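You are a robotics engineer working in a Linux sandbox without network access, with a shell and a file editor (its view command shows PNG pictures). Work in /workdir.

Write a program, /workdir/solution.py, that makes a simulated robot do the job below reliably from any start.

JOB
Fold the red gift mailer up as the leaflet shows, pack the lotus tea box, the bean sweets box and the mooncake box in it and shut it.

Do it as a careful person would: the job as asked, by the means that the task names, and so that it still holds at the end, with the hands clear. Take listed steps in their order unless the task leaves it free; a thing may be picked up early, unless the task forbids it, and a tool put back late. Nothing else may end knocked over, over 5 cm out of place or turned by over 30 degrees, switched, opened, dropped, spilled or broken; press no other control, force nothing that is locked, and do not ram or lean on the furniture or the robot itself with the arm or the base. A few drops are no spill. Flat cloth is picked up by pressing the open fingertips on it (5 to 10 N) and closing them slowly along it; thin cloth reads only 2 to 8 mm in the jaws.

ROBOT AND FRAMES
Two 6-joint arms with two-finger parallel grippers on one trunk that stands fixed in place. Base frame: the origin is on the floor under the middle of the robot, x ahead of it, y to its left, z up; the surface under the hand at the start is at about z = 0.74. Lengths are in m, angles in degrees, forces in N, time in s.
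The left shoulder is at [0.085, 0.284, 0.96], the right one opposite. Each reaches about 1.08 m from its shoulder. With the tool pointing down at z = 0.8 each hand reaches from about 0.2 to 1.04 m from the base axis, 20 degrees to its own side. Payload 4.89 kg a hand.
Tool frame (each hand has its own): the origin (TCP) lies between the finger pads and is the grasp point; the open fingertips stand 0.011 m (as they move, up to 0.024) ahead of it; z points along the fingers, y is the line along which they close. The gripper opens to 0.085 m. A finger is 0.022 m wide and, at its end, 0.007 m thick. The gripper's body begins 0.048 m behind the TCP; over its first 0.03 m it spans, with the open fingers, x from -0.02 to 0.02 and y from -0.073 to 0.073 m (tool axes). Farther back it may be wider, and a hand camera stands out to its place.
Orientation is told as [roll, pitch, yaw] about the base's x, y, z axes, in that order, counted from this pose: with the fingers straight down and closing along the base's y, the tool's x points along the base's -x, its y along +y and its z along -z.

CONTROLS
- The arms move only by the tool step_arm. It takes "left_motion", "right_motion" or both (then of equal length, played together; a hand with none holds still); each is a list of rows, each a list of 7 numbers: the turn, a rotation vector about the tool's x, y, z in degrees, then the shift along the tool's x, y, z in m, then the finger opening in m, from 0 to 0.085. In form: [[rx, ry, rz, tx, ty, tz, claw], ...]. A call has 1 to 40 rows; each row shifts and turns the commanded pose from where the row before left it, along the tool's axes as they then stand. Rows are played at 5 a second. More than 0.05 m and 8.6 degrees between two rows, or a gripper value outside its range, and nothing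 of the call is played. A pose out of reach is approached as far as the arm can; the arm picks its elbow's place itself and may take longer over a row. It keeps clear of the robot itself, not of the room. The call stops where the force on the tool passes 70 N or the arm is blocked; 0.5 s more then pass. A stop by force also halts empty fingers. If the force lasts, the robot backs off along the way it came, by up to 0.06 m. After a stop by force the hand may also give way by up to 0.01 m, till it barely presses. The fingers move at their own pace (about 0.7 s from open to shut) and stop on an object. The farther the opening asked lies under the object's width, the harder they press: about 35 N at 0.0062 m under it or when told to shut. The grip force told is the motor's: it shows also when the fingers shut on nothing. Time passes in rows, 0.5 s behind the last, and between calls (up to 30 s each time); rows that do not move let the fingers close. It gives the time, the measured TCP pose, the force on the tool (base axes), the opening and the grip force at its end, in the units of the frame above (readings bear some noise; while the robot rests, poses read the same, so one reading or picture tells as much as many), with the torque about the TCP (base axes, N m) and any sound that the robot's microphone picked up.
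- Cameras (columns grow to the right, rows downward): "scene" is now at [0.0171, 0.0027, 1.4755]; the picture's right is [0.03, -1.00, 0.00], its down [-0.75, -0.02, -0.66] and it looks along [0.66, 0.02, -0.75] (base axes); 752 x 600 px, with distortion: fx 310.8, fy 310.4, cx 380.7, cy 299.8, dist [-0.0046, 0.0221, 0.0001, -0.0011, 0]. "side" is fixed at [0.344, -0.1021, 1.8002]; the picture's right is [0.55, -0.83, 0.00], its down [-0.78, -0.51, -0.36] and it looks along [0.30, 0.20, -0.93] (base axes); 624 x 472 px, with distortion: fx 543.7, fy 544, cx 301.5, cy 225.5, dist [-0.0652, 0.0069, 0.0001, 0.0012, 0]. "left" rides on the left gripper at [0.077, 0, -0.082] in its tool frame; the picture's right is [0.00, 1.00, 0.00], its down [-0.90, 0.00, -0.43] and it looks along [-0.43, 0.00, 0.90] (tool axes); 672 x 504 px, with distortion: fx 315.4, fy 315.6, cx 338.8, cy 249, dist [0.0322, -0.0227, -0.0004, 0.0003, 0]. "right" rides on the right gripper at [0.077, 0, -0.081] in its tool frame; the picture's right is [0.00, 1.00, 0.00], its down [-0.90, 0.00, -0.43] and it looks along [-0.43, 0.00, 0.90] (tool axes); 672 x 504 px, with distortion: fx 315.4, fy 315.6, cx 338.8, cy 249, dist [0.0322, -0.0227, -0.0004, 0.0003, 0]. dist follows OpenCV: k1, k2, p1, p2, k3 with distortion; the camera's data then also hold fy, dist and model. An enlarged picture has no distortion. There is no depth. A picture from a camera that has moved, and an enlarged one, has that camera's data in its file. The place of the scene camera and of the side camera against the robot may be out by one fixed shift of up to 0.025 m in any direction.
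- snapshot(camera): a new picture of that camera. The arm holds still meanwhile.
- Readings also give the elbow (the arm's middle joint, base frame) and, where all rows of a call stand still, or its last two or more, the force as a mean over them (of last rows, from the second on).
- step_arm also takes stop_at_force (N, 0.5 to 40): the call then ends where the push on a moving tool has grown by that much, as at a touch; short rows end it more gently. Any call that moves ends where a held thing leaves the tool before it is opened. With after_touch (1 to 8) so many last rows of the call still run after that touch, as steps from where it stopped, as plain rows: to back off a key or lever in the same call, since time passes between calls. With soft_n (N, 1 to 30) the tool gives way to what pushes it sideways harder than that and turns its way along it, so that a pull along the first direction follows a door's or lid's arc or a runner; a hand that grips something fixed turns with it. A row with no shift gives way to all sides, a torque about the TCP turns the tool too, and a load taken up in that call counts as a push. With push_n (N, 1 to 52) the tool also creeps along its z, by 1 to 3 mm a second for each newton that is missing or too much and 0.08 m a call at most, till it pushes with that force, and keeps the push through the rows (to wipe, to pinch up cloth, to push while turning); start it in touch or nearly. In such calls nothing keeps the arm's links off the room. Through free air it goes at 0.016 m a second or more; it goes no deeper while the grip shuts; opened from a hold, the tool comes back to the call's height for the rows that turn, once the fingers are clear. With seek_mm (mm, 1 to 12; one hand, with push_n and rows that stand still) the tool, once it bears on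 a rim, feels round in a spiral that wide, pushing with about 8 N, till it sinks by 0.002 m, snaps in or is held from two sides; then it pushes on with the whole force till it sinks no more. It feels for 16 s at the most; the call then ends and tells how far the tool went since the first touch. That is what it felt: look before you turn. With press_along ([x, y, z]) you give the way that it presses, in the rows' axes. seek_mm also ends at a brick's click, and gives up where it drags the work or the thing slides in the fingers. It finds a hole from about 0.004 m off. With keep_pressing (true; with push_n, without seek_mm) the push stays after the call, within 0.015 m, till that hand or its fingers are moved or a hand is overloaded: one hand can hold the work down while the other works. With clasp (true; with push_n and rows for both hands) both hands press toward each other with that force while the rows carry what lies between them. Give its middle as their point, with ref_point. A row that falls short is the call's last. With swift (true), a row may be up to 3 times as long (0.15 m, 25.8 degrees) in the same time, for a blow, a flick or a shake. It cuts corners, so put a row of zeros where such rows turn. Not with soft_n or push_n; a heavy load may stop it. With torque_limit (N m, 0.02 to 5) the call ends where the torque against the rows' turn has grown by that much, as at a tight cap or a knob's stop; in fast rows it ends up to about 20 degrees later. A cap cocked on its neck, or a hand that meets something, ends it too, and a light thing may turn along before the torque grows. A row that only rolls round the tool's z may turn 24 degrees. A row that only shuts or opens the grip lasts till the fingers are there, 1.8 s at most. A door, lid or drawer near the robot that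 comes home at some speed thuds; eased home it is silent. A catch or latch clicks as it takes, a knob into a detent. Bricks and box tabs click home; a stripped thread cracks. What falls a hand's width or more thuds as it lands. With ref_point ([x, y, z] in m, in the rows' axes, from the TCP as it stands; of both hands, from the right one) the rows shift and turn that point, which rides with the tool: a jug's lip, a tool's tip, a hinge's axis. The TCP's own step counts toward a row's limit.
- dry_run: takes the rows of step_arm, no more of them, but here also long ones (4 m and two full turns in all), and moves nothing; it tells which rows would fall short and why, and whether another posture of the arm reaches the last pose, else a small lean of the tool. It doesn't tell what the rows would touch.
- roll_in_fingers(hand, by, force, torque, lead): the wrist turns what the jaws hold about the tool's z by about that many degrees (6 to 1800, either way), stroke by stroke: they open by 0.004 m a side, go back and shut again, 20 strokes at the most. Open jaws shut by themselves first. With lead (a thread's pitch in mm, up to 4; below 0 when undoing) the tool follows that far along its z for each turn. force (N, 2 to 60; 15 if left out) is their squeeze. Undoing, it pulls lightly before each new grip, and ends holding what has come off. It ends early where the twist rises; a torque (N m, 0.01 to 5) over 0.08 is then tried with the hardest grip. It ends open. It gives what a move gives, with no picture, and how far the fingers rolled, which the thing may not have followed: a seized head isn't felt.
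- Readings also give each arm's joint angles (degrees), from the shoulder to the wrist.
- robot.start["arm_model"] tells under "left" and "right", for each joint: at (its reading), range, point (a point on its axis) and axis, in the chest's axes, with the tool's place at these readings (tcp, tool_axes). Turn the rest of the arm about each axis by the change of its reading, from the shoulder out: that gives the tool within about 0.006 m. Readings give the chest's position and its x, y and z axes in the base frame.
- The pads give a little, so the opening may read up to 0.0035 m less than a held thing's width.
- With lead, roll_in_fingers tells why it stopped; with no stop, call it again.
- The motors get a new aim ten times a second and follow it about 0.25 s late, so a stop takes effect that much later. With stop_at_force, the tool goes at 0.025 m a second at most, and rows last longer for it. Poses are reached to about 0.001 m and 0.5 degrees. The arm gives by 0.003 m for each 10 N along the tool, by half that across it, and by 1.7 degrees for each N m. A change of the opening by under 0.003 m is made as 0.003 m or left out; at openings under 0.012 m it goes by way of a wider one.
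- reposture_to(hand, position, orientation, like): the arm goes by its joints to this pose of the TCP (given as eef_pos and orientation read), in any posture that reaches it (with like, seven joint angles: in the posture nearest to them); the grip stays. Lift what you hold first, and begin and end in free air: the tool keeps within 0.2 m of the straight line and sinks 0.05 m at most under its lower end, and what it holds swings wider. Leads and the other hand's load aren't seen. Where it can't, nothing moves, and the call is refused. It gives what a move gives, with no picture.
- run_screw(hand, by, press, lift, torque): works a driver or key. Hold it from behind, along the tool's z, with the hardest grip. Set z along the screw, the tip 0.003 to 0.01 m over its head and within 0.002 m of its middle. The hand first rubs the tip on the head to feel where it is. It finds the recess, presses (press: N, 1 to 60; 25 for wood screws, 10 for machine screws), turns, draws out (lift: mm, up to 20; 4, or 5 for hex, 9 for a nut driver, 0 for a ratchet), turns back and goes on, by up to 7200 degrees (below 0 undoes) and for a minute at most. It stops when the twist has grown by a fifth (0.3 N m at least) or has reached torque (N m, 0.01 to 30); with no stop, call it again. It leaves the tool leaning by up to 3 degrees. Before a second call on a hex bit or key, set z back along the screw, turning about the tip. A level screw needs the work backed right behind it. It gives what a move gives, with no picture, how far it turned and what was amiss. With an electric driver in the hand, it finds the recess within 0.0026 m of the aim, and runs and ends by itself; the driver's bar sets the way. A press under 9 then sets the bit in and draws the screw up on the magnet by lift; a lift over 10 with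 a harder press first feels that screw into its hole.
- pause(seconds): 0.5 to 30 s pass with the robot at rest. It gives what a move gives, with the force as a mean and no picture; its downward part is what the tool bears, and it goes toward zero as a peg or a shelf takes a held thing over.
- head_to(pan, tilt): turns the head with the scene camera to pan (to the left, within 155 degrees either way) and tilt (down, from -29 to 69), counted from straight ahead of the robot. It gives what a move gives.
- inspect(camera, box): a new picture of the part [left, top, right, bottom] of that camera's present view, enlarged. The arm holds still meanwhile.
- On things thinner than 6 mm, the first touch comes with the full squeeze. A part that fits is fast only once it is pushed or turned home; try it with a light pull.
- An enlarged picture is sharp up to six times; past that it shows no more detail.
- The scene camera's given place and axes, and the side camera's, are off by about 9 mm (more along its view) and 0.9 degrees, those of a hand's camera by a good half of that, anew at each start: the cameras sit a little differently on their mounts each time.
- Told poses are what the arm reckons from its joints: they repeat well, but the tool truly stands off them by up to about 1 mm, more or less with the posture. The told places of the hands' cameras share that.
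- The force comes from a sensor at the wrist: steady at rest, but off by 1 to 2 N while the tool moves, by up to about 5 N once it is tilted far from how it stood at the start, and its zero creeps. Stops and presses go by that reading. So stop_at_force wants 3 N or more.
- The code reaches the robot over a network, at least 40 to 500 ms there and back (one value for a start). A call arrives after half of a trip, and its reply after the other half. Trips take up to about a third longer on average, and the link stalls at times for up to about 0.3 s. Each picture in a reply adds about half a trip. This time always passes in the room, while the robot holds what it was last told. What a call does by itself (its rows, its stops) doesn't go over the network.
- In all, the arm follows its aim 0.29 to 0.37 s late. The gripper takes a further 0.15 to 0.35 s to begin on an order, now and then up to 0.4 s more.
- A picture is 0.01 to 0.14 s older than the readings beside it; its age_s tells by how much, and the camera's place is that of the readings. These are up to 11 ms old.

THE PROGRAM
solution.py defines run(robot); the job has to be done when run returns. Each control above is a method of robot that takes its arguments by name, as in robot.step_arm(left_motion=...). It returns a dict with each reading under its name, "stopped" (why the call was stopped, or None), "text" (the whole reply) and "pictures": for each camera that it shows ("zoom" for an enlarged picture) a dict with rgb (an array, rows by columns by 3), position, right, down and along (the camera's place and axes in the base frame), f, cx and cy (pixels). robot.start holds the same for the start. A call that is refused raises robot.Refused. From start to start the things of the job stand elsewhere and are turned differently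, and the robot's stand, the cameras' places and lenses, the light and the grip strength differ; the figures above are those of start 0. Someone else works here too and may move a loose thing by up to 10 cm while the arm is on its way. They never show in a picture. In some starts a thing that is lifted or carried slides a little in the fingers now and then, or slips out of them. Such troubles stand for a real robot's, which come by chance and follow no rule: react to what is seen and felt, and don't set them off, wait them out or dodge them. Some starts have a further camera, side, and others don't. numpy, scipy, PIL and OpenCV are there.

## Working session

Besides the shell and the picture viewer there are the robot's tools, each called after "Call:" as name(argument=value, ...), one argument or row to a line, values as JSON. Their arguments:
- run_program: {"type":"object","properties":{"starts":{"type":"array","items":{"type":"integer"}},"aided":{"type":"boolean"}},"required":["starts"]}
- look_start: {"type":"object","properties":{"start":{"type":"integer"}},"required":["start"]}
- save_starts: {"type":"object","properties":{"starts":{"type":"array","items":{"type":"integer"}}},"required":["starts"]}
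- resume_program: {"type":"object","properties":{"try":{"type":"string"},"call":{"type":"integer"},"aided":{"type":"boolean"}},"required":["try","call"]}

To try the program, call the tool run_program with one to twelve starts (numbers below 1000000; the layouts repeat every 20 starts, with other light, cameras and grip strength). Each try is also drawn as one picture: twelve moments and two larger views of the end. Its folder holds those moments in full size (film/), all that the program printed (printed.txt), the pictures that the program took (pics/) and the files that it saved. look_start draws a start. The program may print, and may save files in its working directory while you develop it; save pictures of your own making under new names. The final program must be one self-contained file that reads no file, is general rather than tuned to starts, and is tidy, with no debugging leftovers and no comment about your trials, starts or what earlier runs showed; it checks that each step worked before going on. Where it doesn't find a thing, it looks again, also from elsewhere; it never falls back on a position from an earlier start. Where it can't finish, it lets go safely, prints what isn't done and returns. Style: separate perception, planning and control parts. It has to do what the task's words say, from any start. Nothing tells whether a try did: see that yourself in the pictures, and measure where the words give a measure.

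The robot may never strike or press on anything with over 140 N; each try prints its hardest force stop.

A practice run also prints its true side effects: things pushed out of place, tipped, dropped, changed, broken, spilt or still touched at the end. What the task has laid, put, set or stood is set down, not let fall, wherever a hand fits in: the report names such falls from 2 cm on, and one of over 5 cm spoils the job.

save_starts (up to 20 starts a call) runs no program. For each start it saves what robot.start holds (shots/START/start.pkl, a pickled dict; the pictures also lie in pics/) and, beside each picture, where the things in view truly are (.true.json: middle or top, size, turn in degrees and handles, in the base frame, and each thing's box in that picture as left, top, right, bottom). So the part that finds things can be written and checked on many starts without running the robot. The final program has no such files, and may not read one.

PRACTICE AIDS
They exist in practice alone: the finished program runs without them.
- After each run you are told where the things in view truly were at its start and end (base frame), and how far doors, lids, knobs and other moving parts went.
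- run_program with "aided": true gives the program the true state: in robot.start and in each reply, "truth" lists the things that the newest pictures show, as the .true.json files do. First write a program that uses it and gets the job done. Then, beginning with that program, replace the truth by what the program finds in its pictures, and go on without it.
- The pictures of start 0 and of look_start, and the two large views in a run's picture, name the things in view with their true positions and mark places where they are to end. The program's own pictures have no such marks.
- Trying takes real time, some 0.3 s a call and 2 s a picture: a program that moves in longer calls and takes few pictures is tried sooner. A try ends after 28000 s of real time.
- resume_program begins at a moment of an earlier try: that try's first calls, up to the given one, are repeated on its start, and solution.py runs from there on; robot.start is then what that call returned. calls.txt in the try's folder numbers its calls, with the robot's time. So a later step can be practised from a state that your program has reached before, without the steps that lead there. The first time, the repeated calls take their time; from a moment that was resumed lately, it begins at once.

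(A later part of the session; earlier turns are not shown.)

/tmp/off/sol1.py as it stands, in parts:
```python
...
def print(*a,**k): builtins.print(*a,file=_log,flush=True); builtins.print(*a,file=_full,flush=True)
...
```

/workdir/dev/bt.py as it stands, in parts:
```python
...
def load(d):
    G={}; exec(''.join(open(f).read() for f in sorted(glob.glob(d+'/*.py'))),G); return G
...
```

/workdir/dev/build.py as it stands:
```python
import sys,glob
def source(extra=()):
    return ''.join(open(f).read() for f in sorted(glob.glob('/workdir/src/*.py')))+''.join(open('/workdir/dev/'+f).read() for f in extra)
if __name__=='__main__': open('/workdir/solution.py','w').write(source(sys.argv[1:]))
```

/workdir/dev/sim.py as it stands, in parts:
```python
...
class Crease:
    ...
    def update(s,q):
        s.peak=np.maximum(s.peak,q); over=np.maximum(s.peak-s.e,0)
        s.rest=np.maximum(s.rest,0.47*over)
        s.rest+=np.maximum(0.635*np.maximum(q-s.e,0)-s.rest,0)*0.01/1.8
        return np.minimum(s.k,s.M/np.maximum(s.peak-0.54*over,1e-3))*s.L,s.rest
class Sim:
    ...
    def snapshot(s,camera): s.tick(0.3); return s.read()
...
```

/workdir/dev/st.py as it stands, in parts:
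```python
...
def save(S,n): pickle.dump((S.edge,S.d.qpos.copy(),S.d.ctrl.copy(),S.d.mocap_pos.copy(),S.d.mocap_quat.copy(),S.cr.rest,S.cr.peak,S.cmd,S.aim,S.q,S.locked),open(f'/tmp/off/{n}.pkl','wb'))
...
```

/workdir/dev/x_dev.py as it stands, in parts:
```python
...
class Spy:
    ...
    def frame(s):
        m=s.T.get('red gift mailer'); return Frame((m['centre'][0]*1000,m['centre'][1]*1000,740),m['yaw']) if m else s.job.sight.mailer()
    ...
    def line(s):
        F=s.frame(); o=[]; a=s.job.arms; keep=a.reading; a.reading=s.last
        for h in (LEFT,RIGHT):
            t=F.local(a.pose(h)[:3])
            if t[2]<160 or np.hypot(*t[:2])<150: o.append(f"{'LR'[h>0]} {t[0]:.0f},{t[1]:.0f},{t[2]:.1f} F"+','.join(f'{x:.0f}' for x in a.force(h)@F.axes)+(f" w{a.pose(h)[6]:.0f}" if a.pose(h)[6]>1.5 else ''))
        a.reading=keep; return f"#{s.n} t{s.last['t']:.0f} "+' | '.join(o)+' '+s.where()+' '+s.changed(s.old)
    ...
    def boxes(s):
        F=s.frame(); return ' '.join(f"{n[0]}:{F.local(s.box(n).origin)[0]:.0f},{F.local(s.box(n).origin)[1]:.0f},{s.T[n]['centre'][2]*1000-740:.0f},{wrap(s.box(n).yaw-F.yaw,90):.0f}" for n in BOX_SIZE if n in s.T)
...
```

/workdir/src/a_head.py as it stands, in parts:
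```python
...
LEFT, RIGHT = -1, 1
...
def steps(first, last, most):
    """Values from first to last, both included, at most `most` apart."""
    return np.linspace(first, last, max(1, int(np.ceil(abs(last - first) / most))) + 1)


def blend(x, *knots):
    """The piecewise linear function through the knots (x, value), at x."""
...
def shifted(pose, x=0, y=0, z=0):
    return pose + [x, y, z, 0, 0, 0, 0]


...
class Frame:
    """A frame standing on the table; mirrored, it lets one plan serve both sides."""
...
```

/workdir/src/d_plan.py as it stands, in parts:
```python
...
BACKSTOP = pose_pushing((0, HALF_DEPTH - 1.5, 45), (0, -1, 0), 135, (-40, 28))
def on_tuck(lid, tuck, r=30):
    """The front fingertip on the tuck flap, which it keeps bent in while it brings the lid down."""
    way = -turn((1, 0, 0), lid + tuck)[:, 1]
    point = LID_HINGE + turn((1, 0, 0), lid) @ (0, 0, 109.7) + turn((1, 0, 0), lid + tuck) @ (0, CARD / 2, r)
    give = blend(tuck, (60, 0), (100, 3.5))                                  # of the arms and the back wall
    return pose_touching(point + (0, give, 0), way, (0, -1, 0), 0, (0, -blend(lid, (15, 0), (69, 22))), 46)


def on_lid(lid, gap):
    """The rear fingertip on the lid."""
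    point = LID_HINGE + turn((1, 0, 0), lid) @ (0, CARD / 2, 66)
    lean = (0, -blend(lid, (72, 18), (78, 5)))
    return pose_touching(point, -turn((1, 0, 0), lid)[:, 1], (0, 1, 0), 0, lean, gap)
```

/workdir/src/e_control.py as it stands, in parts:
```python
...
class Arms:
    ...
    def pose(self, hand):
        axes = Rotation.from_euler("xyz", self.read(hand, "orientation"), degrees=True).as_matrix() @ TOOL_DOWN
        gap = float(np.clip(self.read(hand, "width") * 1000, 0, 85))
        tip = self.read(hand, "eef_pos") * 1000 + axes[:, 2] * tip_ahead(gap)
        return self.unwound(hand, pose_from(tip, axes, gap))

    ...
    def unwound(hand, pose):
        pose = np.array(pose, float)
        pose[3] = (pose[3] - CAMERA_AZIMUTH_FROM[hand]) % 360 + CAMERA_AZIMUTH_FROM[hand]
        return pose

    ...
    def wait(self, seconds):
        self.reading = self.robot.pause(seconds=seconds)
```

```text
truly, at the end (base frame, m): red gift mailer middle [0.578, 0.0, 0.741], turned -90.0 degrees; lotus tea box middle [0.58, -0.049, 0.753], turned 89.0 degrees; red gift mailer inside top [0.582, 0.0, 0.743], turned -90.0 degrees; bean sweets box middle [0.581, 0.052, 0.752], turned -89.0 degrees; mooncake box middle [0.582, 0.003, 0.754], turned 88.0 degrees; red gift mailer left wall top middle [0.578, 0.09, 0.805], turned to 82.4 degrees (shut 90.0, open 0.0); red gift mailer right wall top middle [0.578, -0.09, 0.805], turned to 82.0 degrees (shut 90.0, open 0.0); red gift mailer left front ear middle [0.546, 0.09, 0.772], turned to 89.5 degrees (shut 90.0, open 0.0); red gift mailer right front ear middle [0.546, -0.09, 0.772], turned to 89.5 degrees (shut 90.0, open 0.0); red gift mailer left outer wall middle [0.578, 0.094, 0.773], turned to 89.6 degrees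 (shut 90.0, open 0.0); red gift mailer right outer wall middle [0.578, -0.093, 0.773], turned to 89.6 degrees (shut 90.0, open 0.0); red gift mailer left lid wing middle [0.579, 0.082, 0.779], turned to 91.3 degrees (shut 90.0, open 0.0); red gift mailer right lid wing middle [0.579, -0.082, 0.779], turned to 90.3 degrees (shut 90.0, open 0.0); red gift mailer left inner wall middle [0.578, 0.086, 0.774], turned to 96.9 degrees (shut 90.0, open 0.0); red gift mailer right inner wall middle [0.578, -0.086, 0.774], turned to 97.3 degrees (shut 90.0, open 0.0); red gift mailer left back ear middle [0.609, 0.09, 0.771], turned to 89.5 degrees (shut 90.0, open 0.0)
truly, parts that move: red gift mailer left wall top turns from 90 (shut) to 0 (open) degrees: 0 at the start, 0 to 98.9 on the way, 82.4 at the end; red gift mailer left inner wall turns from 90 (shut) to 0 (open) degrees: 0 at the start, 0 to 109 on the way, 96.9 at the end; red gift mailer left outer wall turns from 90 (shut) to 0 (open) degrees: -0 at the start, -0 to 90.4 on the way, 89.6 at the end; red gift mailer left front ear turns from 90 (shut) to 0 (open) degrees: -0 at the start, -4.8 to 149.9 on the way, 89.5 at the end; red gift mailer right inner wall turns from 90 (shut) to 0 (open) degrees: 0 at the start, 0 to 109.2 on the way, 97.3 at the end; red gift mailer left back ear turns from 90 (shut) to 0 (open) degrees: 0 at the start, -3 to 142.4 on the way, 89.5 at the end; red gift mailer front wall turns from 90 (shut) to 0 (open) degrees: 0 at the start, -4.2 to 137.2 on the way, 89.4 at the end; red gift mailer right wall top turns from 90 (shut) to 0 (open) degrees: 0 at the start, 0 to 94.8 on the way, 82 at the end
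The mailer is folded, packed and shut.

start 123: the program ran to its end; ended at 678 s after 372 calls; force stops 0; side effects: none; picture: runs/038_start123/film.png
truly, at the start (base frame, m): red gift mailer middle [0.767, -0.094, 0.741], turned 11.0 degrees; lotus tea box middle [0.609, -0.331, 0.75], turned -130.0 degrees; red gift mailer inside top [0.766, -0.09, 0.743], turned 11.0 degrees; bean sweets box middle [0.853, 0.269, 0.749], turned 175.0 degrees; mooncake box middle [0.99, 0.284, 0.751], turned 171.0 degrees; red gift mailer tuck flap middle [0.72, 0.159, 0.741], turned to -0.0 degrees (shut 90.0, open 0.0); red gift mailer left inner wall middle [0.576, -0.129, 0.741], turned to 0.0 degrees (shut 90.0, open 0.0); red gift mailer left lid wing middle [0.632, 0.059, 0.741], turned to 0.0 degrees (shut 90.0, open 0.0); red gift mailer left front ear middle [0.67, -0.2, 0.741], turned to -0.0 degrees (shut 90.0, open 0.0); red gift mailer lid middle [0.735, 0.078, 0.741], turned to -0.0 degrees (shut 90.0, open 0.0); red gift mailer left wall top middle [0.61, -0.123, 0.741], turned to 0.0 degrees (shut 90.0, open 0.0); red gift mailer left outer wall middle [0.644, -0.117, 0.741], turned to -0.0 degrees (shut 90.0, open 0.0); red gift mailer right lid wing middle [0.839, 0.097, 0.741], turned to 0.0 degrees (shut 90.0, open 0.0); red gift mailer left back ear middle [0.638, -0.03, 0.741], turned to 0.0 degrees (shut 90.0, open 0.0); red gift mailer back wall middle [0.751, -0.007, 0.741], turned to -0.0 degrees (shut 90.0, open 0.0); red gift mailer front wall middle [0.783, -0.18, 0.741], turned to 0.0 degrees (shut 90.0, open 0.0)
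truly, at the end (base frame, m): red gift mailer middle [0.604, -0.002, 0.741], turned -91.0 degrees; lotus tea box middle [0.603, -0.05, 0.753], turned -93.0 degrees; red gift mailer inside top [0.608, -0.002, 0.743], turned -91.0 degrees; bean sweets box middle [0.607, 0.048, 0.752], turned -90.0 degrees; mooncake box middle [0.605, 0.0, 0.754], turned 176.0 degrees; red gift mailer right wall top middle [0.602, -0.093, 0.805], turned to 82.3 degrees (shut 90.0, open 0.0); red gift mailer left wall top middle [0.606, 0.088, 0.805], turned to 83.2 degrees (shut 90.0, open 0.0); red gift mailer left front ear middle [0.574, 0.088, 0.772], turned to 89.5 degrees (shut 90.0, open 0.0); red gift mailer right front ear middle [0.571, -0.092, 0.772], turned to 89.5 degrees (shut 90.0, open 0.0); red gift mailer right outer wall middle [0.602, -0.096, 0.773], turned to 89.6 degrees (shut 90.0, open 0.0); red gift mailer left outer wall middle [0.606, 0.091, 0.773], turned to 89.6 degrees (shut 90.0, open 0.0); red gift mailer right lid wing middle [0.604, -0.084, 0.779], turned to 89.8 degrees (shut 90.0, open 0.0); red gift mailer left lid wing middle [0.607, 0.079, 0.779], turned to 90.7 degrees (shut 90.0, open 0.0); red gift mailer right inner wall middle [0.602, -0.089, 0.774], turned to 97.0 degrees (shut 90.0, open 0.0); red gift mailer left inner wall middle [0.606, 0.084, 0.774], turned to 96.1 degrees (shut 90.0, open 0.0); red gift mailer right back ear middle [0.633, -0.093, 0.771], turned to 89.5 degrees (shut 90.0, open 0.0)
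truly, parts that move: red gift mailer tuck flap turns from 90 (shut) to 0 (open) degrees: -0 at the start, -0 to 113 on the way, 88.1 at the end; red gift mailer left inner wall turns from 90 (shut) to 0 (open) degrees: 0 at the start, 0 to 109.7 on the way, 96.1 at the end; red gift mailer left lid wing turns from 90 (shut) to 0 (open) degrees: 0 at the start, 0 to 156 on the way, 90.7 at the end; red gift mailer left front ear turns from 90 (shut) to 0 (open) degrees: -0 at the start, -5.9 to 149.9 on the way, 89.5 at the end; red gift mailer lid turns from 90 (shut) to 0 (open) degrees: -0 at the start, -1.6 to 91.5 on the way, 91.5 at the end; red gift mailer left wall top turns from 90 (shut) to 0 (open) degrees: 0 at the start, 0 to 99 on the way, 83.2 at the end; red gift mailer left outer wall turns from 90 (shut) to 0 (open) degrees: -0 at the start, -0.2 to 90.4 on the way, 89.6 at the end; red gift mailer right lid wing turns from 90 (shut) to 0 (open) degrees: 0 at the start, -0.1 to 154.6 on the way, 89.8 at the end
The mailer is folded, packed and shut.
```

```bash
cd /workdir; cmp solution.py /tmp/sol_038.py && echo same; ls runs/038_start112 runs/038_start112/film; ls runs/038_start112/pics | tail -20
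```

```text
same
runs/038_start112:
calls.txt
film
film.png
pics
printed.txt
solution.py

runs/038_start112/film:
00_0s.png
01_19s.png
02_56s.png
03_80s.png
04_112s.png
05_143s.png
06_205s.png
07_259s.png
08_322s.png
09_397s.png
10_553s.png
11_642s.png
338_left.json
338_left.png
339_right.json
339_right.png
352_left.json
352_left.png
353_right.json
353_right.png
367_left.json
367_left.png
368_right.json
368_right.png
379_left.json
379_left.png
380_right.json
380_right.png
399_left.json
399_left.png
400_right.json
400_right.png
```

View /workdir/runs/038_start120/film.png

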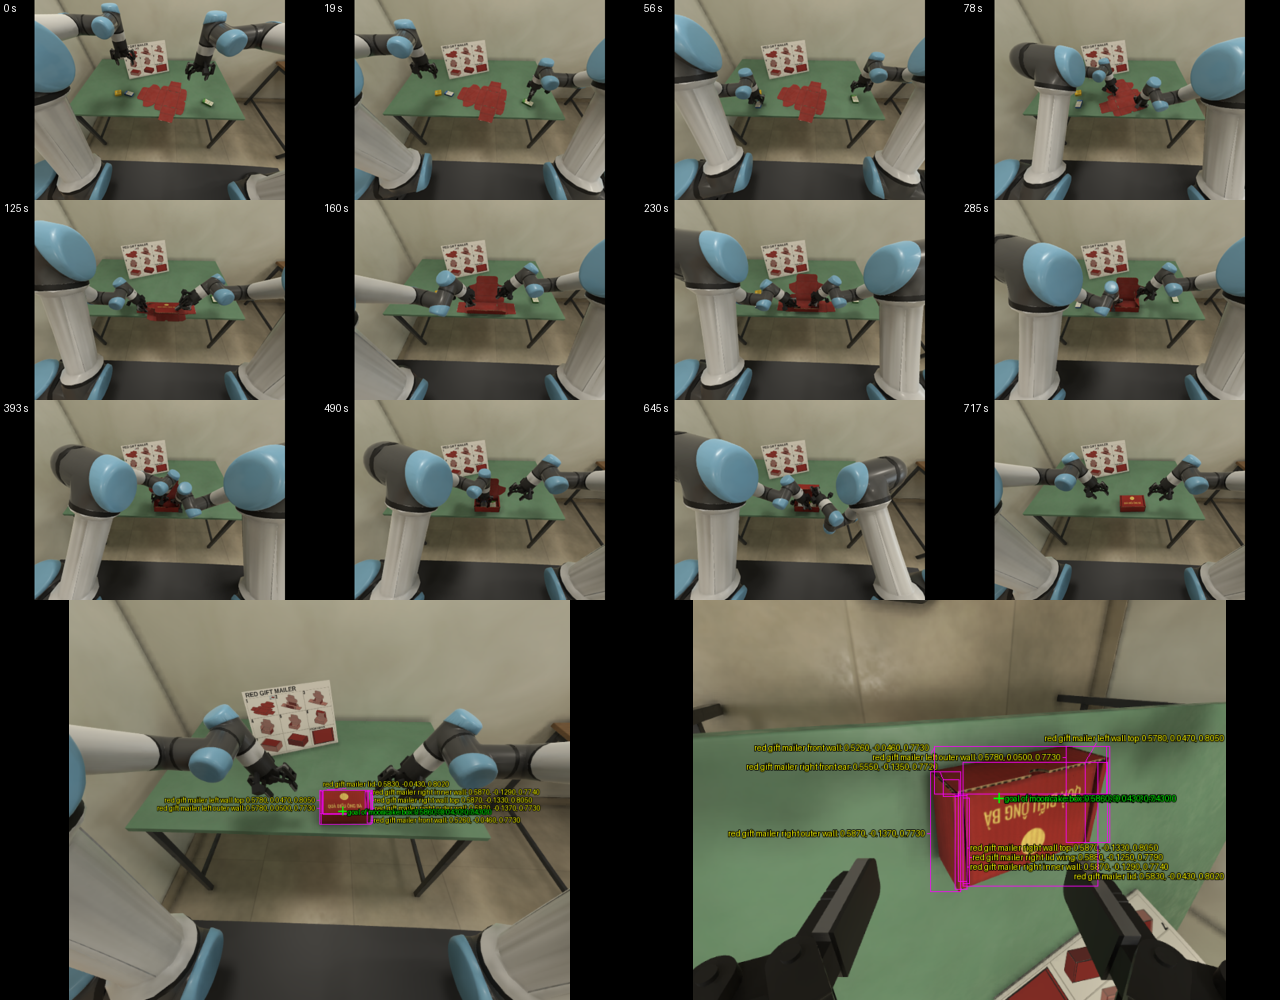

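View /workdir/runs/038_start112/film.png

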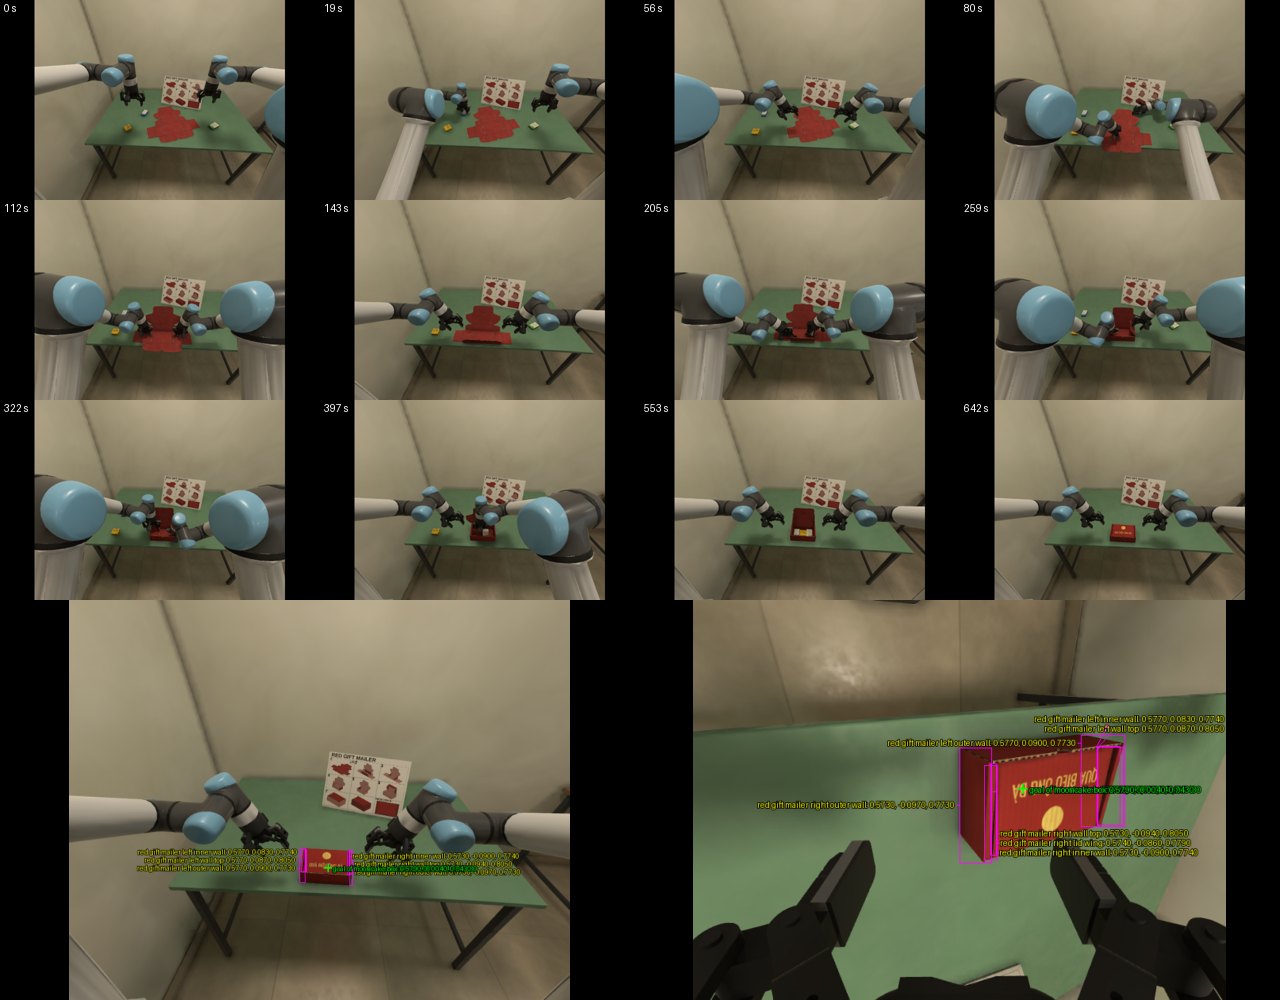

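```bash
cd /workdir; python3 - <<'E'
import glob,json,numpy as np
from PIL import Image,ImageDraw
tiles=[]
for s in range(112,124):
    d=f'runs/038_start{s}/pics'; fs=sorted(glob.glob(d+'/*_left.png')+glob.glob(d+'/*_right.png'))
    inside=[f for f in fs if abs(json.load(open(f[:-3]+'json'))['position'][1])<0.03]
    for f in (inside[-1],fs[-1]):
        im=Image.open(f).convert('RGB').resize((336,252)); ImageDraw.Draw(im).text((4,4),f"{s} {f.split('/')[-1]}",fill=(255,255,0)); tiles.append(np.asarray(im))
Image.fromarray(np.vstack([np.hstack(tiles[i:i+4]) for i in range(0,24,4)])).save('/tmp/all.png')
fs=sorted(glob.glob('runs/038_start120/pics/*_left.png'))[-4:]+sorted(glob.glob('runs/038_start120/pics/*_right.png'))[-4:]
t=[]
for f in fs:
    im=Image.open(f).convert('RGB').resize((400,300)); ImageDraw.Draw(im).text((4,4),f.split('/')[-1],fill=(255,255,0)); t.append(np.asarray(im)); print(f,json.load(open(f[:-3]+'json'))['position'])
Image.fromarray(np.vstack([np.hstack(t[:4]),np.hstack(t[4:])])).save('/tmp/v.png')
E
tail -42 runs/038_start120/calls.txt | tr '\n' ';'
```

```text
runs/038_start120/pics/371_left.png [0.444, 0.206, 0.9934]
runs/038_start120/pics/385_left.png [0.4438, 0.2053, 0.9938]
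runs/038_start120/pics/397_left.png [0.4441, 0.2063, 0.9935]
runs/038_start120/pics/417_left.png [0.4442, 0.2036, 0.9945]
runs/038_start120/pics/372_right.png [0.441, -0.2131, 0.9923]
runs/038_start120/pics/386_right.png [0.4418, -0.2132, 0.992]
runs/038_start120/pics/398_right.png [0.4422, -0.2139, 0.9916]
runs/038_start120/pics/418_right.png [0.4422, -0.2148, 0.9922]
328 597.1 s step_arm;329 602.2 s step_arm;330 604.6 s step_arm;331 607.2 s step_arm;332 609.2 s step_arm;333 611.0 s step_arm;334 615.7 s pause;335 619.5 s step_arm;336 621.6 s step_arm;337 625.6 s step_arm;338 625.8 s snapshot;339 626.1 s snapshot;340 631.6 s step_arm;341 634.0 s step_arm;342 638.8 s step_arm;343 641.0 s step_arm;344 644.9 s step_arm;345 647.6 s pause;346 655.2 s step_arm;347 657.4 s step_arm;348 661.4 s step_arm;349 661.6 s snapshot;350 661.9 s snapshot;351 669.1 s step_arm;352 672.1 s step_arm;353 675.1 s step_arm;354 678.3 s step_arm;355 681.1 s step_arm;356 683.7 s step_arm;357 685.3 s step_arm;358 686.9 s step_arm;359 688.4 s step_arm;360 690.0 s step_arm;361 691.6 s step_arm;362 693.2 s step_arm;363 699.9 s pause;364 703.5 s step_arm;365 705.3 s step_arm;366 711.0 s pause;367 716.4 s step_arm;368 716.5 s snapshot;369 716.8 s snapshot;
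```

View /tmp/all.png

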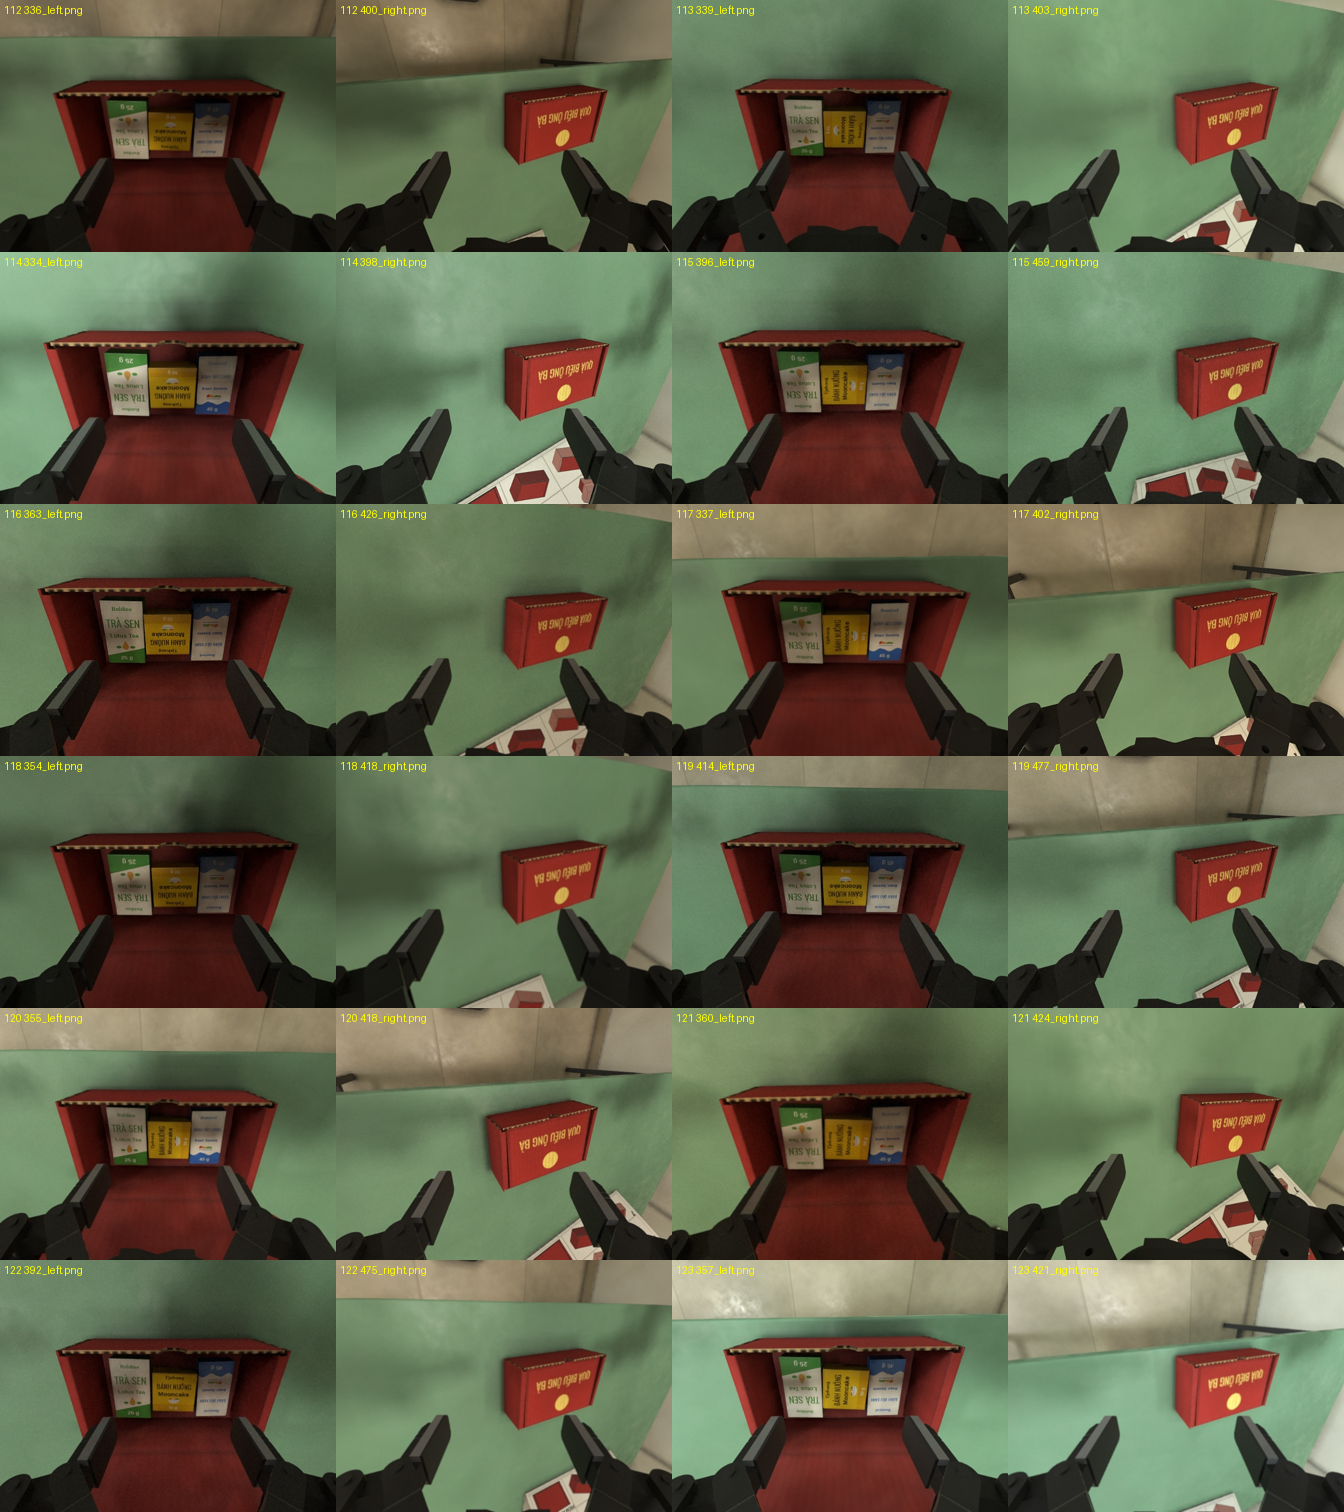

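View /tmp/v.png

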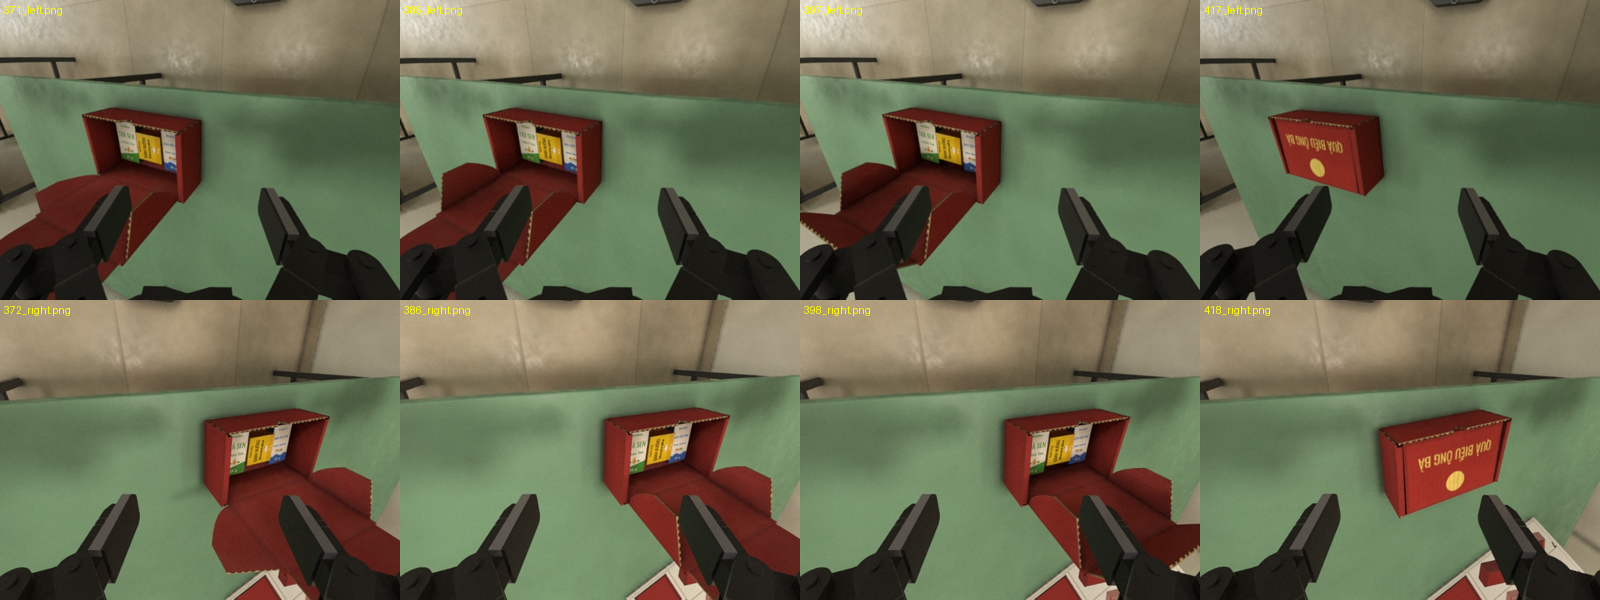

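```bash
cd /workdir; cat > dev/probe.py <<'E'
def run(robot):
    f=open('o.txt','w'); r=robot.start
    print(r['text'],file=f)
    for cam in ('scene','left','right'):
        r=robot.snapshot(camera=cam)
        for t in r.get('truth') or []:
            if t['name'] in('red gift mailer','red gift mailer lid','lotus tea box'): print(cam,{k:t[k] for k in t if k in('name','centre','yaw','tilt','now')},file=f)
    f.close()
E
cp dev/probe.py solution.py
```

```text
(no output)
```

Call:
resume_program(
  try="038_start120",
  call=364,
  aided=true,
)

```text
start 120: the program ran to its end; ended at 704 s after 3 calls; force stops 0; side effects: none; picture: runs/039_start120/film.png
truly, at the start (base frame, m): red gift mailer middle [0.658, -0.042, 0.741], turned -13.0 degrees; lotus tea box middle [0.617, -0.332, 0.75], turned 144.0 degrees; red gift mailer inside top [0.659, -0.038, 0.743], turned -13.0 degrees; bean sweets box middle [0.698, 0.323, 0.749], turned 160.0 degrees; mooncake box middle [0.701, 0.418, 0.751], turned -164.0 degrees; red gift mailer tuck flap middle [0.718, 0.208, 0.741], turned to -0.0 degrees (shut 90.0, open 0.0); red gift mailer left front ear middle [0.526, -0.1, 0.741], turned to -0.0 degrees (shut 90.0, open 0.0); red gift mailer front wall middle [0.638, -0.128, 0.741], turned to 0.0 degrees (shut 90.0, open 0.0); red gift mailer left lid wing middle [0.596, 0.152, 0.741], turned to 0.0 degrees (shut 90.0, open 0.0); red gift mailer lid middle [0.699, 0.127, 0.741], turned to -0.0 degrees (shut 90.0, open 0.0); red gift mailer left outer wall middle [0.536, -0.013, 0.741], turned to -0.0 degrees (shut 90.0, open 0.0); red gift mailer left wall top middle [0.503, -0.005, 0.741], turned to -0.0 degrees (shut 90.0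, open 0.0); red gift mailer left inner wall middle [0.469, 0.003, 0.741], turned to -0.0 degrees (shut 90.0, open 0.0); red gift mailer right lid wing middle [0.801, 0.103, 0.741], turned to 0.0 degrees (shut 90.0, open 0.0); red gift mailer right front ear middle [0.75, -0.153, 0.741], turned to -0.0 degrees (shut 90.0, open 0.0); red gift mailer back wall middle [0.679, 0.043, 0.741], turned to -0.0 degrees (shut 90.0, open 0.0)
truly, at the end (base frame, m): red gift mailer middle [0.582, -0.043, 0.741], turned -87.0 degrees; lotus tea box middle [0.574, -0.102, 0.753], turned 93.0 degrees; red gift mailer inside top [0.586, -0.043, 0.743], turned -87.0 degrees; bean sweets box middle [0.568, -0.004, 0.752], turned 93.0 degrees; mooncake box middle [0.573, -0.052, 0.754], turned -174.0 degrees; red gift mailer back wall middle [0.638, -0.041, 0.773], turned to 90.9 degrees (shut 90.0, open 0.0); red gift mailer left back ear middle [0.609, 0.048, 0.771], turned to 89.5 degrees (shut 90.0, open 0.0); red gift mailer left lid wing middle [0.58, 0.039, 0.779], turned to 89.1 degrees (shut 90.0, open 0.0); red gift mailer left wall top middle [0.578, 0.047, 0.805], turned to 83.4 degrees (shut 90.0, open 0.0); red gift mailer lid middle [0.583, -0.043, 0.802], turned to 91.5 degrees (shut 90.0, open 0.0); red gift mailer left inner wall middle [0.578, 0.043, 0.774], turned to 95.9 degrees (shut 90.0, open 0.0); red gift mailer left outer wall middle [0.578, 0.05, 0.773], turned to 89.6 degrees (shut 90.0, open 0.0); red gift mailer front wall middle [0.526, -0.046, 0.773], turned to 89.3 degrees (shut 90.0, open 0.0); red gift mailer tuck flap middle [0.529, -0.046, 0.772], turned to 88.1 degrees (shut 90.0, open 0.0); red gift mailer left front ear middle [0.546, 0.045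, 0.772], turned to 89.5 degrees (shut 90.0, open 0.0); red gift mailer right wall top middle [0.587, -0.133, 0.805], turned to 82.8 degrees (shut 90.0, open 0.0)
truly, parts that move: red gift mailer tuck flap turns from 90 (shut) to 0 (open) degrees: -0 at the start, -0 to 113.9 on the way, 88.1 at the end; red gift mailer left front ear turns from 90 (shut) to 0 (open) degrees: -0 at the start, -5.8 to 149.8 on the way, 89.5 at the end; red gift mailer front wall turns from 90 (shut) to 0 (open) degrees: 0 at the start, -4.3 to 137.7 on the way, 89.3 at the end; red gift mailer left lid wing turns from 90 (shut) to 0 (open) degrees: 0 at the start, 0 to 155.1 on the way, 89.1 at the end; red gift mailer lid turns from 90 (shut) to 0 (open) degrees: -0 at the start, -1.9 to 91.5 on the way, 91.5 at the end; red gift mailer left outer wall turns from 90 (shut) to 0 (open) degrees: -0 at the start, -0.2 to 90.4 on the way, 89.6 at the end; red gift mailer left wall top turns from 90 (shut) to 0 (open) degrees: -0 at the start, -0 to 99.4 on the way, 83.4 at the end; red gift mailer left inner wall turns from 90 (shut) to 0 (open) degrees: -0 at the start, -0 to 108.4 on the way, 95.9 at the end
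```

```bash
cd /workdir; cp /tmp/sol_038.py solution.py; cat runs/039_start120/o.txt | grep -v "joint\|chest\|elbow" | cut -c1-200
```

```text
t: 703.5
left_eef_pos: [0.6706, 0.0081, 0.8056]
left_orientation: [11.0, -47.7, -140.7]
left_wrist_force: [1.0, 2.9, -2.2]
left_wrist_torque: [-0.52, 0.22, 0.02]
left_width: 0.0
left_grip_force: 30.8
right_eef_pos: [0.5353, -0.0248, 0.8955]
right_orientation: [-5.3, 0.1, 89.2]
right_wrist_force: [-1.7, -0.3, -0.5]
right_wrist_torque: [0.05, -0.24, 0.0]
right_width: 0.0649
right_grip_force: 0.0
head pan, tilt: [2.0, 48.8]
scene {'name': 'red gift mailer', 'centre': [0.582, -0.043, 0.741], 'yaw': -87.0, 'tilt': 0}
scene {'name': 'lotus tea box', 'centre': [0.574, -0.102, 0.753], 'yaw': 93.0, 'tilt': 0}
scene {'name': 'red gift mailer lid', 'centre': [0.583, -0.043, 0.802], 'now': 91.5}
left {'name': 'red gift mailer', 'centre': [0.582, -0.043, 0.741], 'yaw': -87.0, 'tilt': 0}
left {'name': 'lotus tea box', 'centre': [0.574, -0.102, 0.753], 'yaw': 93.0, 'tilt': 0}
left {'name': 'red gift mailer lid', 'centre': [0.583, -0.043, 0.802], 'now': 91.5}
right {'name': 'red gift mailer', 'centre': [0.582, -0.043, 0.741], 'yaw': -87.0, 'tilt': 0}
right {'name': 'lotus tea box', 'centre': [0.574, -0.102, 0.753], 'yaw': 93.0, 'tilt': 0}
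right {'name': 'red gift mailer lid', 'centre': [0.583, -0.043, 0.802], 'now': 91.5}
```

```bash
cd /workdir; cp dev/probe.py solution.py
```

```text
(no output)
```

Call:
resume_program(
  try="038_start120",
  call=352,
  aided=true,
)

```text
start 120: the program ran to its end; ended at 673 s after 3 calls; force stops 0; side effects: gift box flap is still touched; picture: runs/040_start120/film.png
truly, at the start (base frame, m): red gift mailer middle [0.658, -0.042, 0.741], turned -13.0 degrees; lotus tea box middle [0.617, -0.332, 0.75], turned 144.0 degrees; red gift mailer inside top [0.659, -0.038, 0.743], turned -13.0 degrees; bean sweets box middle [0.698, 0.323, 0.749], turned 160.0 degrees; mooncake box middle [0.701, 0.418, 0.751], turned -164.0 degrees; red gift mailer tuck flap middle [0.718, 0.208, 0.741], turned to -0.0 degrees (shut 90.0, open 0.0); red gift mailer left front ear middle [0.526, -0.1, 0.741], turned to -0.0 degrees (shut 90.0, open 0.0); red gift mailer front wall middle [0.638, -0.128, 0.741], turned to 0.0 degrees (shut 90.0, open 0.0); red gift mailer left lid wing middle [0.596, 0.152, 0.741], turned to 0.0 degrees (shut 90.0, open 0.0); red gift mailer lid middle [0.699, 0.127, 0.741], turned to -0.0 degrees (shut 90.0, open 0.0); red gift mailer left outer wall middle [0.536, -0.013, 0.741], turned to -0.0 degrees (shut 90.0, open 0.0); red gift mailer left wall top middle [0.503, -0.005, 0.741], turned to -0.0 degrees (shut 90.0, open 0.0); red gift mailer left inner wall middle [0.469, 0.003, 0.741], turned to -0.0 degrees (shut 90.0, open 0.0); red gift mailer right lid wing middle [0.801, 0.103, 0.741], turned to 0.0 degrees (shut 90.0, open 0.0); red gift mailer right front ear middle [0.75, -0.153, 0.741], turned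 to -0.0 degrees (shut 90.0, open 0.0); red gift mailer back wall middle [0.679, 0.043, 0.741], turned to -0.0 degrees (shut 90.0, open 0.0)
truly, at the end (base frame, m): red gift mailer middle [0.58, -0.004, 0.741], turned -91.0 degrees; lotus tea box middle [0.578, -0.053, 0.753], turned 88.0 degrees; red gift mailer inside top [0.584, -0.004, 0.743], turned -91.0 degrees; bean sweets box middle [0.581, 0.045, 0.752], turned 90.0 degrees; mooncake box middle [0.581, -0.002, 0.754], turned 179.0 degrees; red gift mailer tuck flap middle [0.583, -0.004, 0.915], turned to 68.9 degrees (shut 90.0, open 0.0); red gift mailer back wall middle [0.636, -0.005, 0.773], turned to 91.2 degrees (shut 90.0, open 0.0); red gift mailer lid middle [0.623, -0.005, 0.858], turned to 11.7 degrees (shut 90.0, open 0.0); red gift mailer left back ear middle [0.612, 0.086, 0.771], turned to 89.5 degrees (shut 90.0, open 0.0); red gift mailer left lid wing middle [0.601, 0.078, 0.853], turned to 90.1 degrees (shut 90.0, open 0.0); red gift mailer left wall top middle [0.581, 0.086, 0.805], turned to 83.3 degrees (shut 90.0, open 0.0); red gift mailer left inner wall middle [0.581, 0.082, 0.774], turned to 96.0 degrees (shut 90.0, open 0.0); red gift mailer right lid wing middle [0.599, -0.086, 0.853], turned to 90.1 degrees (shut 90.0, open 0.0); red gift mailer right back ear middle [0.61, -0.095, 0.771], turned to 89.5 degrees (shut 90.0, open 0.0); red gift mailer left outer wall middle [0.581, 0.089, 0.773], turned to 89.6 degrees (shut 90.0, open 0.0); red gift mailer right inner wall middle [0.579, -0.091, 0.774], turned to 96.5 degrees (shut 90.0, open 0.0)
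truly, parts that move: red gift mailer tuck flap turns from 90 (shut) to 0 (open) degrees: -0 at the start, -0 to 85.1 on the way, 68.9 at the end; red gift mailer left front ear turns from 90 (shut) to 0 (open) degrees: -0 at the start, -5.8 to 149.8 on the way, 89.5 at the end; red gift mailer front wall turns from 90 (shut) to 0 (open) degrees: 0 at the start, -4.3 to 137.7 on the way, 89.8 at the end; red gift mailer left lid wing turns from 90 (shut) to 0 (open) degrees: 0 at the start, 0 to 155.1 on the way, 90.1 at the end; red gift mailer lid turns from 90 (shut) to 0 (open) degrees: -0 at the start, -1.9 to 13.4 on the way, 11.7 at the end; red gift mailer left outer wall turns from 90 (shut) to 0 (open) degrees: -0 at the start, -0.2 to 90.4 on the way, 89.6 at the end; red gift mailer left wall top turns from 90 (shut) to 0 (open) degrees: -0 at the start, -0 to 99.4 on the way, 83.3 at the end; red gift mailer left inner wall turns from 90 (shut) to 0 (open) degrees: -0 at the start, -0 to 108.4 on the way, 96 at the end
```

```bash
cd /workdir; cp /tmp/sol_038.py solution.py; d=$(ls -d runs/*_start120 | tail -1); echo $d; cat $d/o.txt | grep -v "joint\|chest\|elbow" | cut -c1-200
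```

```text
runs/040_start120
t: 672.1
left_eef_pos: [0.6661, 0.0076, 0.801]
left_orientation: [11.1, -47.6, -140.7]
left_wrist_force: [1.4, 2.8, -2.0]
left_wrist_torque: [-0.46, 0.25, -0.03]
left_width: 0.0
left_grip_force: 30.8
right_eef_pos: [0.6096, -0.005, 0.938]
right_orientation: [-0.2, -0.1, 89.0]
right_wrist_force: [0.4, 0.3, 2.5]
right_wrist_torque: [0.11, 0.05, -0.01]
right_width: 0.0465
right_grip_force: 0.2
head pan, tilt: [2.0, 48.8]
scene {'name': 'red gift mailer', 'centre': [0.58, -0.004, 0.741], 'yaw': -91.0, 'tilt': 0}
scene {'name': 'lotus tea box', 'centre': [0.578, -0.053, 0.753], 'yaw': 88.0, 'tilt': 0}
scene {'name': 'red gift mailer lid', 'centre': [0.623, -0.005, 0.858], 'now': 11.7}
left {'name': 'red gift mailer', 'centre': [0.58, -0.004, 0.741], 'yaw': -91.0, 'tilt': 0}
left {'name': 'lotus tea box', 'centre': [0.578, -0.053, 0.753], 'yaw': 88.0, 'tilt': 0}
left {'name': 'red gift mailer lid', 'centre': [0.623, -0.005, 0.858], 'now': 11.7}
right {'name': 'red gift mailer', 'centre': [0.58, -0.004, 0.741], 'yaw': -91.0, 'tilt': 0}
right {'name': 'lotus tea box', 'centre': [0.578, -0.053, 0.753], 'yaw': 88.0, 'tilt': 0}
right {'name': 'red gift mailer lid', 'centre': [0.623, -0.005, 0.858], 'now': 11.7}
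```

```bash
cd /workdir; grep -h "lid: True" runs/02[6-9]*/log.txt runs/030*/log.txt | cut -c1-60 | awk '{print $5,$6}' | tr '\n' ';'; cat > dev/x11.py <<'E'
def tune(J):
    arms,s=J.arms,J.robot
    def rest():
        s.snapshot(camera='scene'); F=s.frame()
        aim=shifted(BACKSTOP,y=blend(0.22,(0.14,20),(0.29,0))); L=arms.pose(LEFT); f=Frame(F.origin,F.yaw)
        print('left off',(L-f(aim)).round(1),'right off',(arms.pose(RIGHT)-arms.unwound(RIGHT,f(on_tuck(14.4,74)))).round(1))
        J.sight.state.update(x=F.origin[0],y=F.origin[1],yaw=F.yaw); arms.aim[LEFT][6]=0; arms.aim[RIGHT][6]=46
        go=arms.go
        def g(*a,**k): go(*a,**k); s.snapshot(camera='scene'); print(s.line(),s.boxes())
        for first, last in ((0.22, 0.44), (0.44, 0.66), (0.66, 0.84), (0.84, 1)):
            shares = steps(first, last, 0.022)
            angles = [(blend(u, (0, -1), (1, 69)), blend(u, (0, 45), (0.2, 70), (0.35, 100), (0.65, 112))) for u in shares]
            g({RIGHT: f([on_tuck(lid, tuck) for lid, tuck in angles]), LEFT: f([shifted(BACKSTOP, y=blend(u, (0.14, 20), (0.29, 0))) for u in shares])}, step=8)
        for lid, gap in ((72, 52), (75, 58), (78, 64)): g({RIGHT: f(on_lid(lid, gap))})
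        for first, last in ((78, 84), (84, 90), (90, 95)): g({RIGHT: f([on_lid(a, 64) for a in steps(first, last, 2)])}, step=8)
        arms.wait(6); s.snapshot(camera='scene'); print(s.line(),s.boxes())
        g({RIGHT: f([on_lid(a, 64) for a in steps(95, 78, 4)] + [shifted(on_lid(78, 64), x=20, z=60)]), LEFT: f([shifted(BACKSTOP, y=14, z=5)])}, step=10)
        g({LEFT: f([shifted(BACKSTOP, x=-60, y=24, z=70), shifted(BACKSTOP, x=-170, z=110)])})
        return True
    J.to_do=[('shut the lid',rest)]
E
python3 dev/build.py x_dev.py x11.py
```

```text
F7 @576,-2,-91;F6 @577,-3,-90;F8 @579,-4,-93;F9 @577,10,-88;F9 @613,-1,-86;F7 @585,-4,-91;F5 @588,-3,-93;F6 @584,-1,-91;F6 @582,-3,-92;F6 @581,-3,-91;F7 @576,0,-91;F6 @587,1,-91;F7 @588,-2,-92;F7 @597,-2,-89;F6 @589,1,-89;F7 @580,-1,-90;F6 @588,-7,-93;F5 @576,-1,-89;F8 @603,-2,-94;
```

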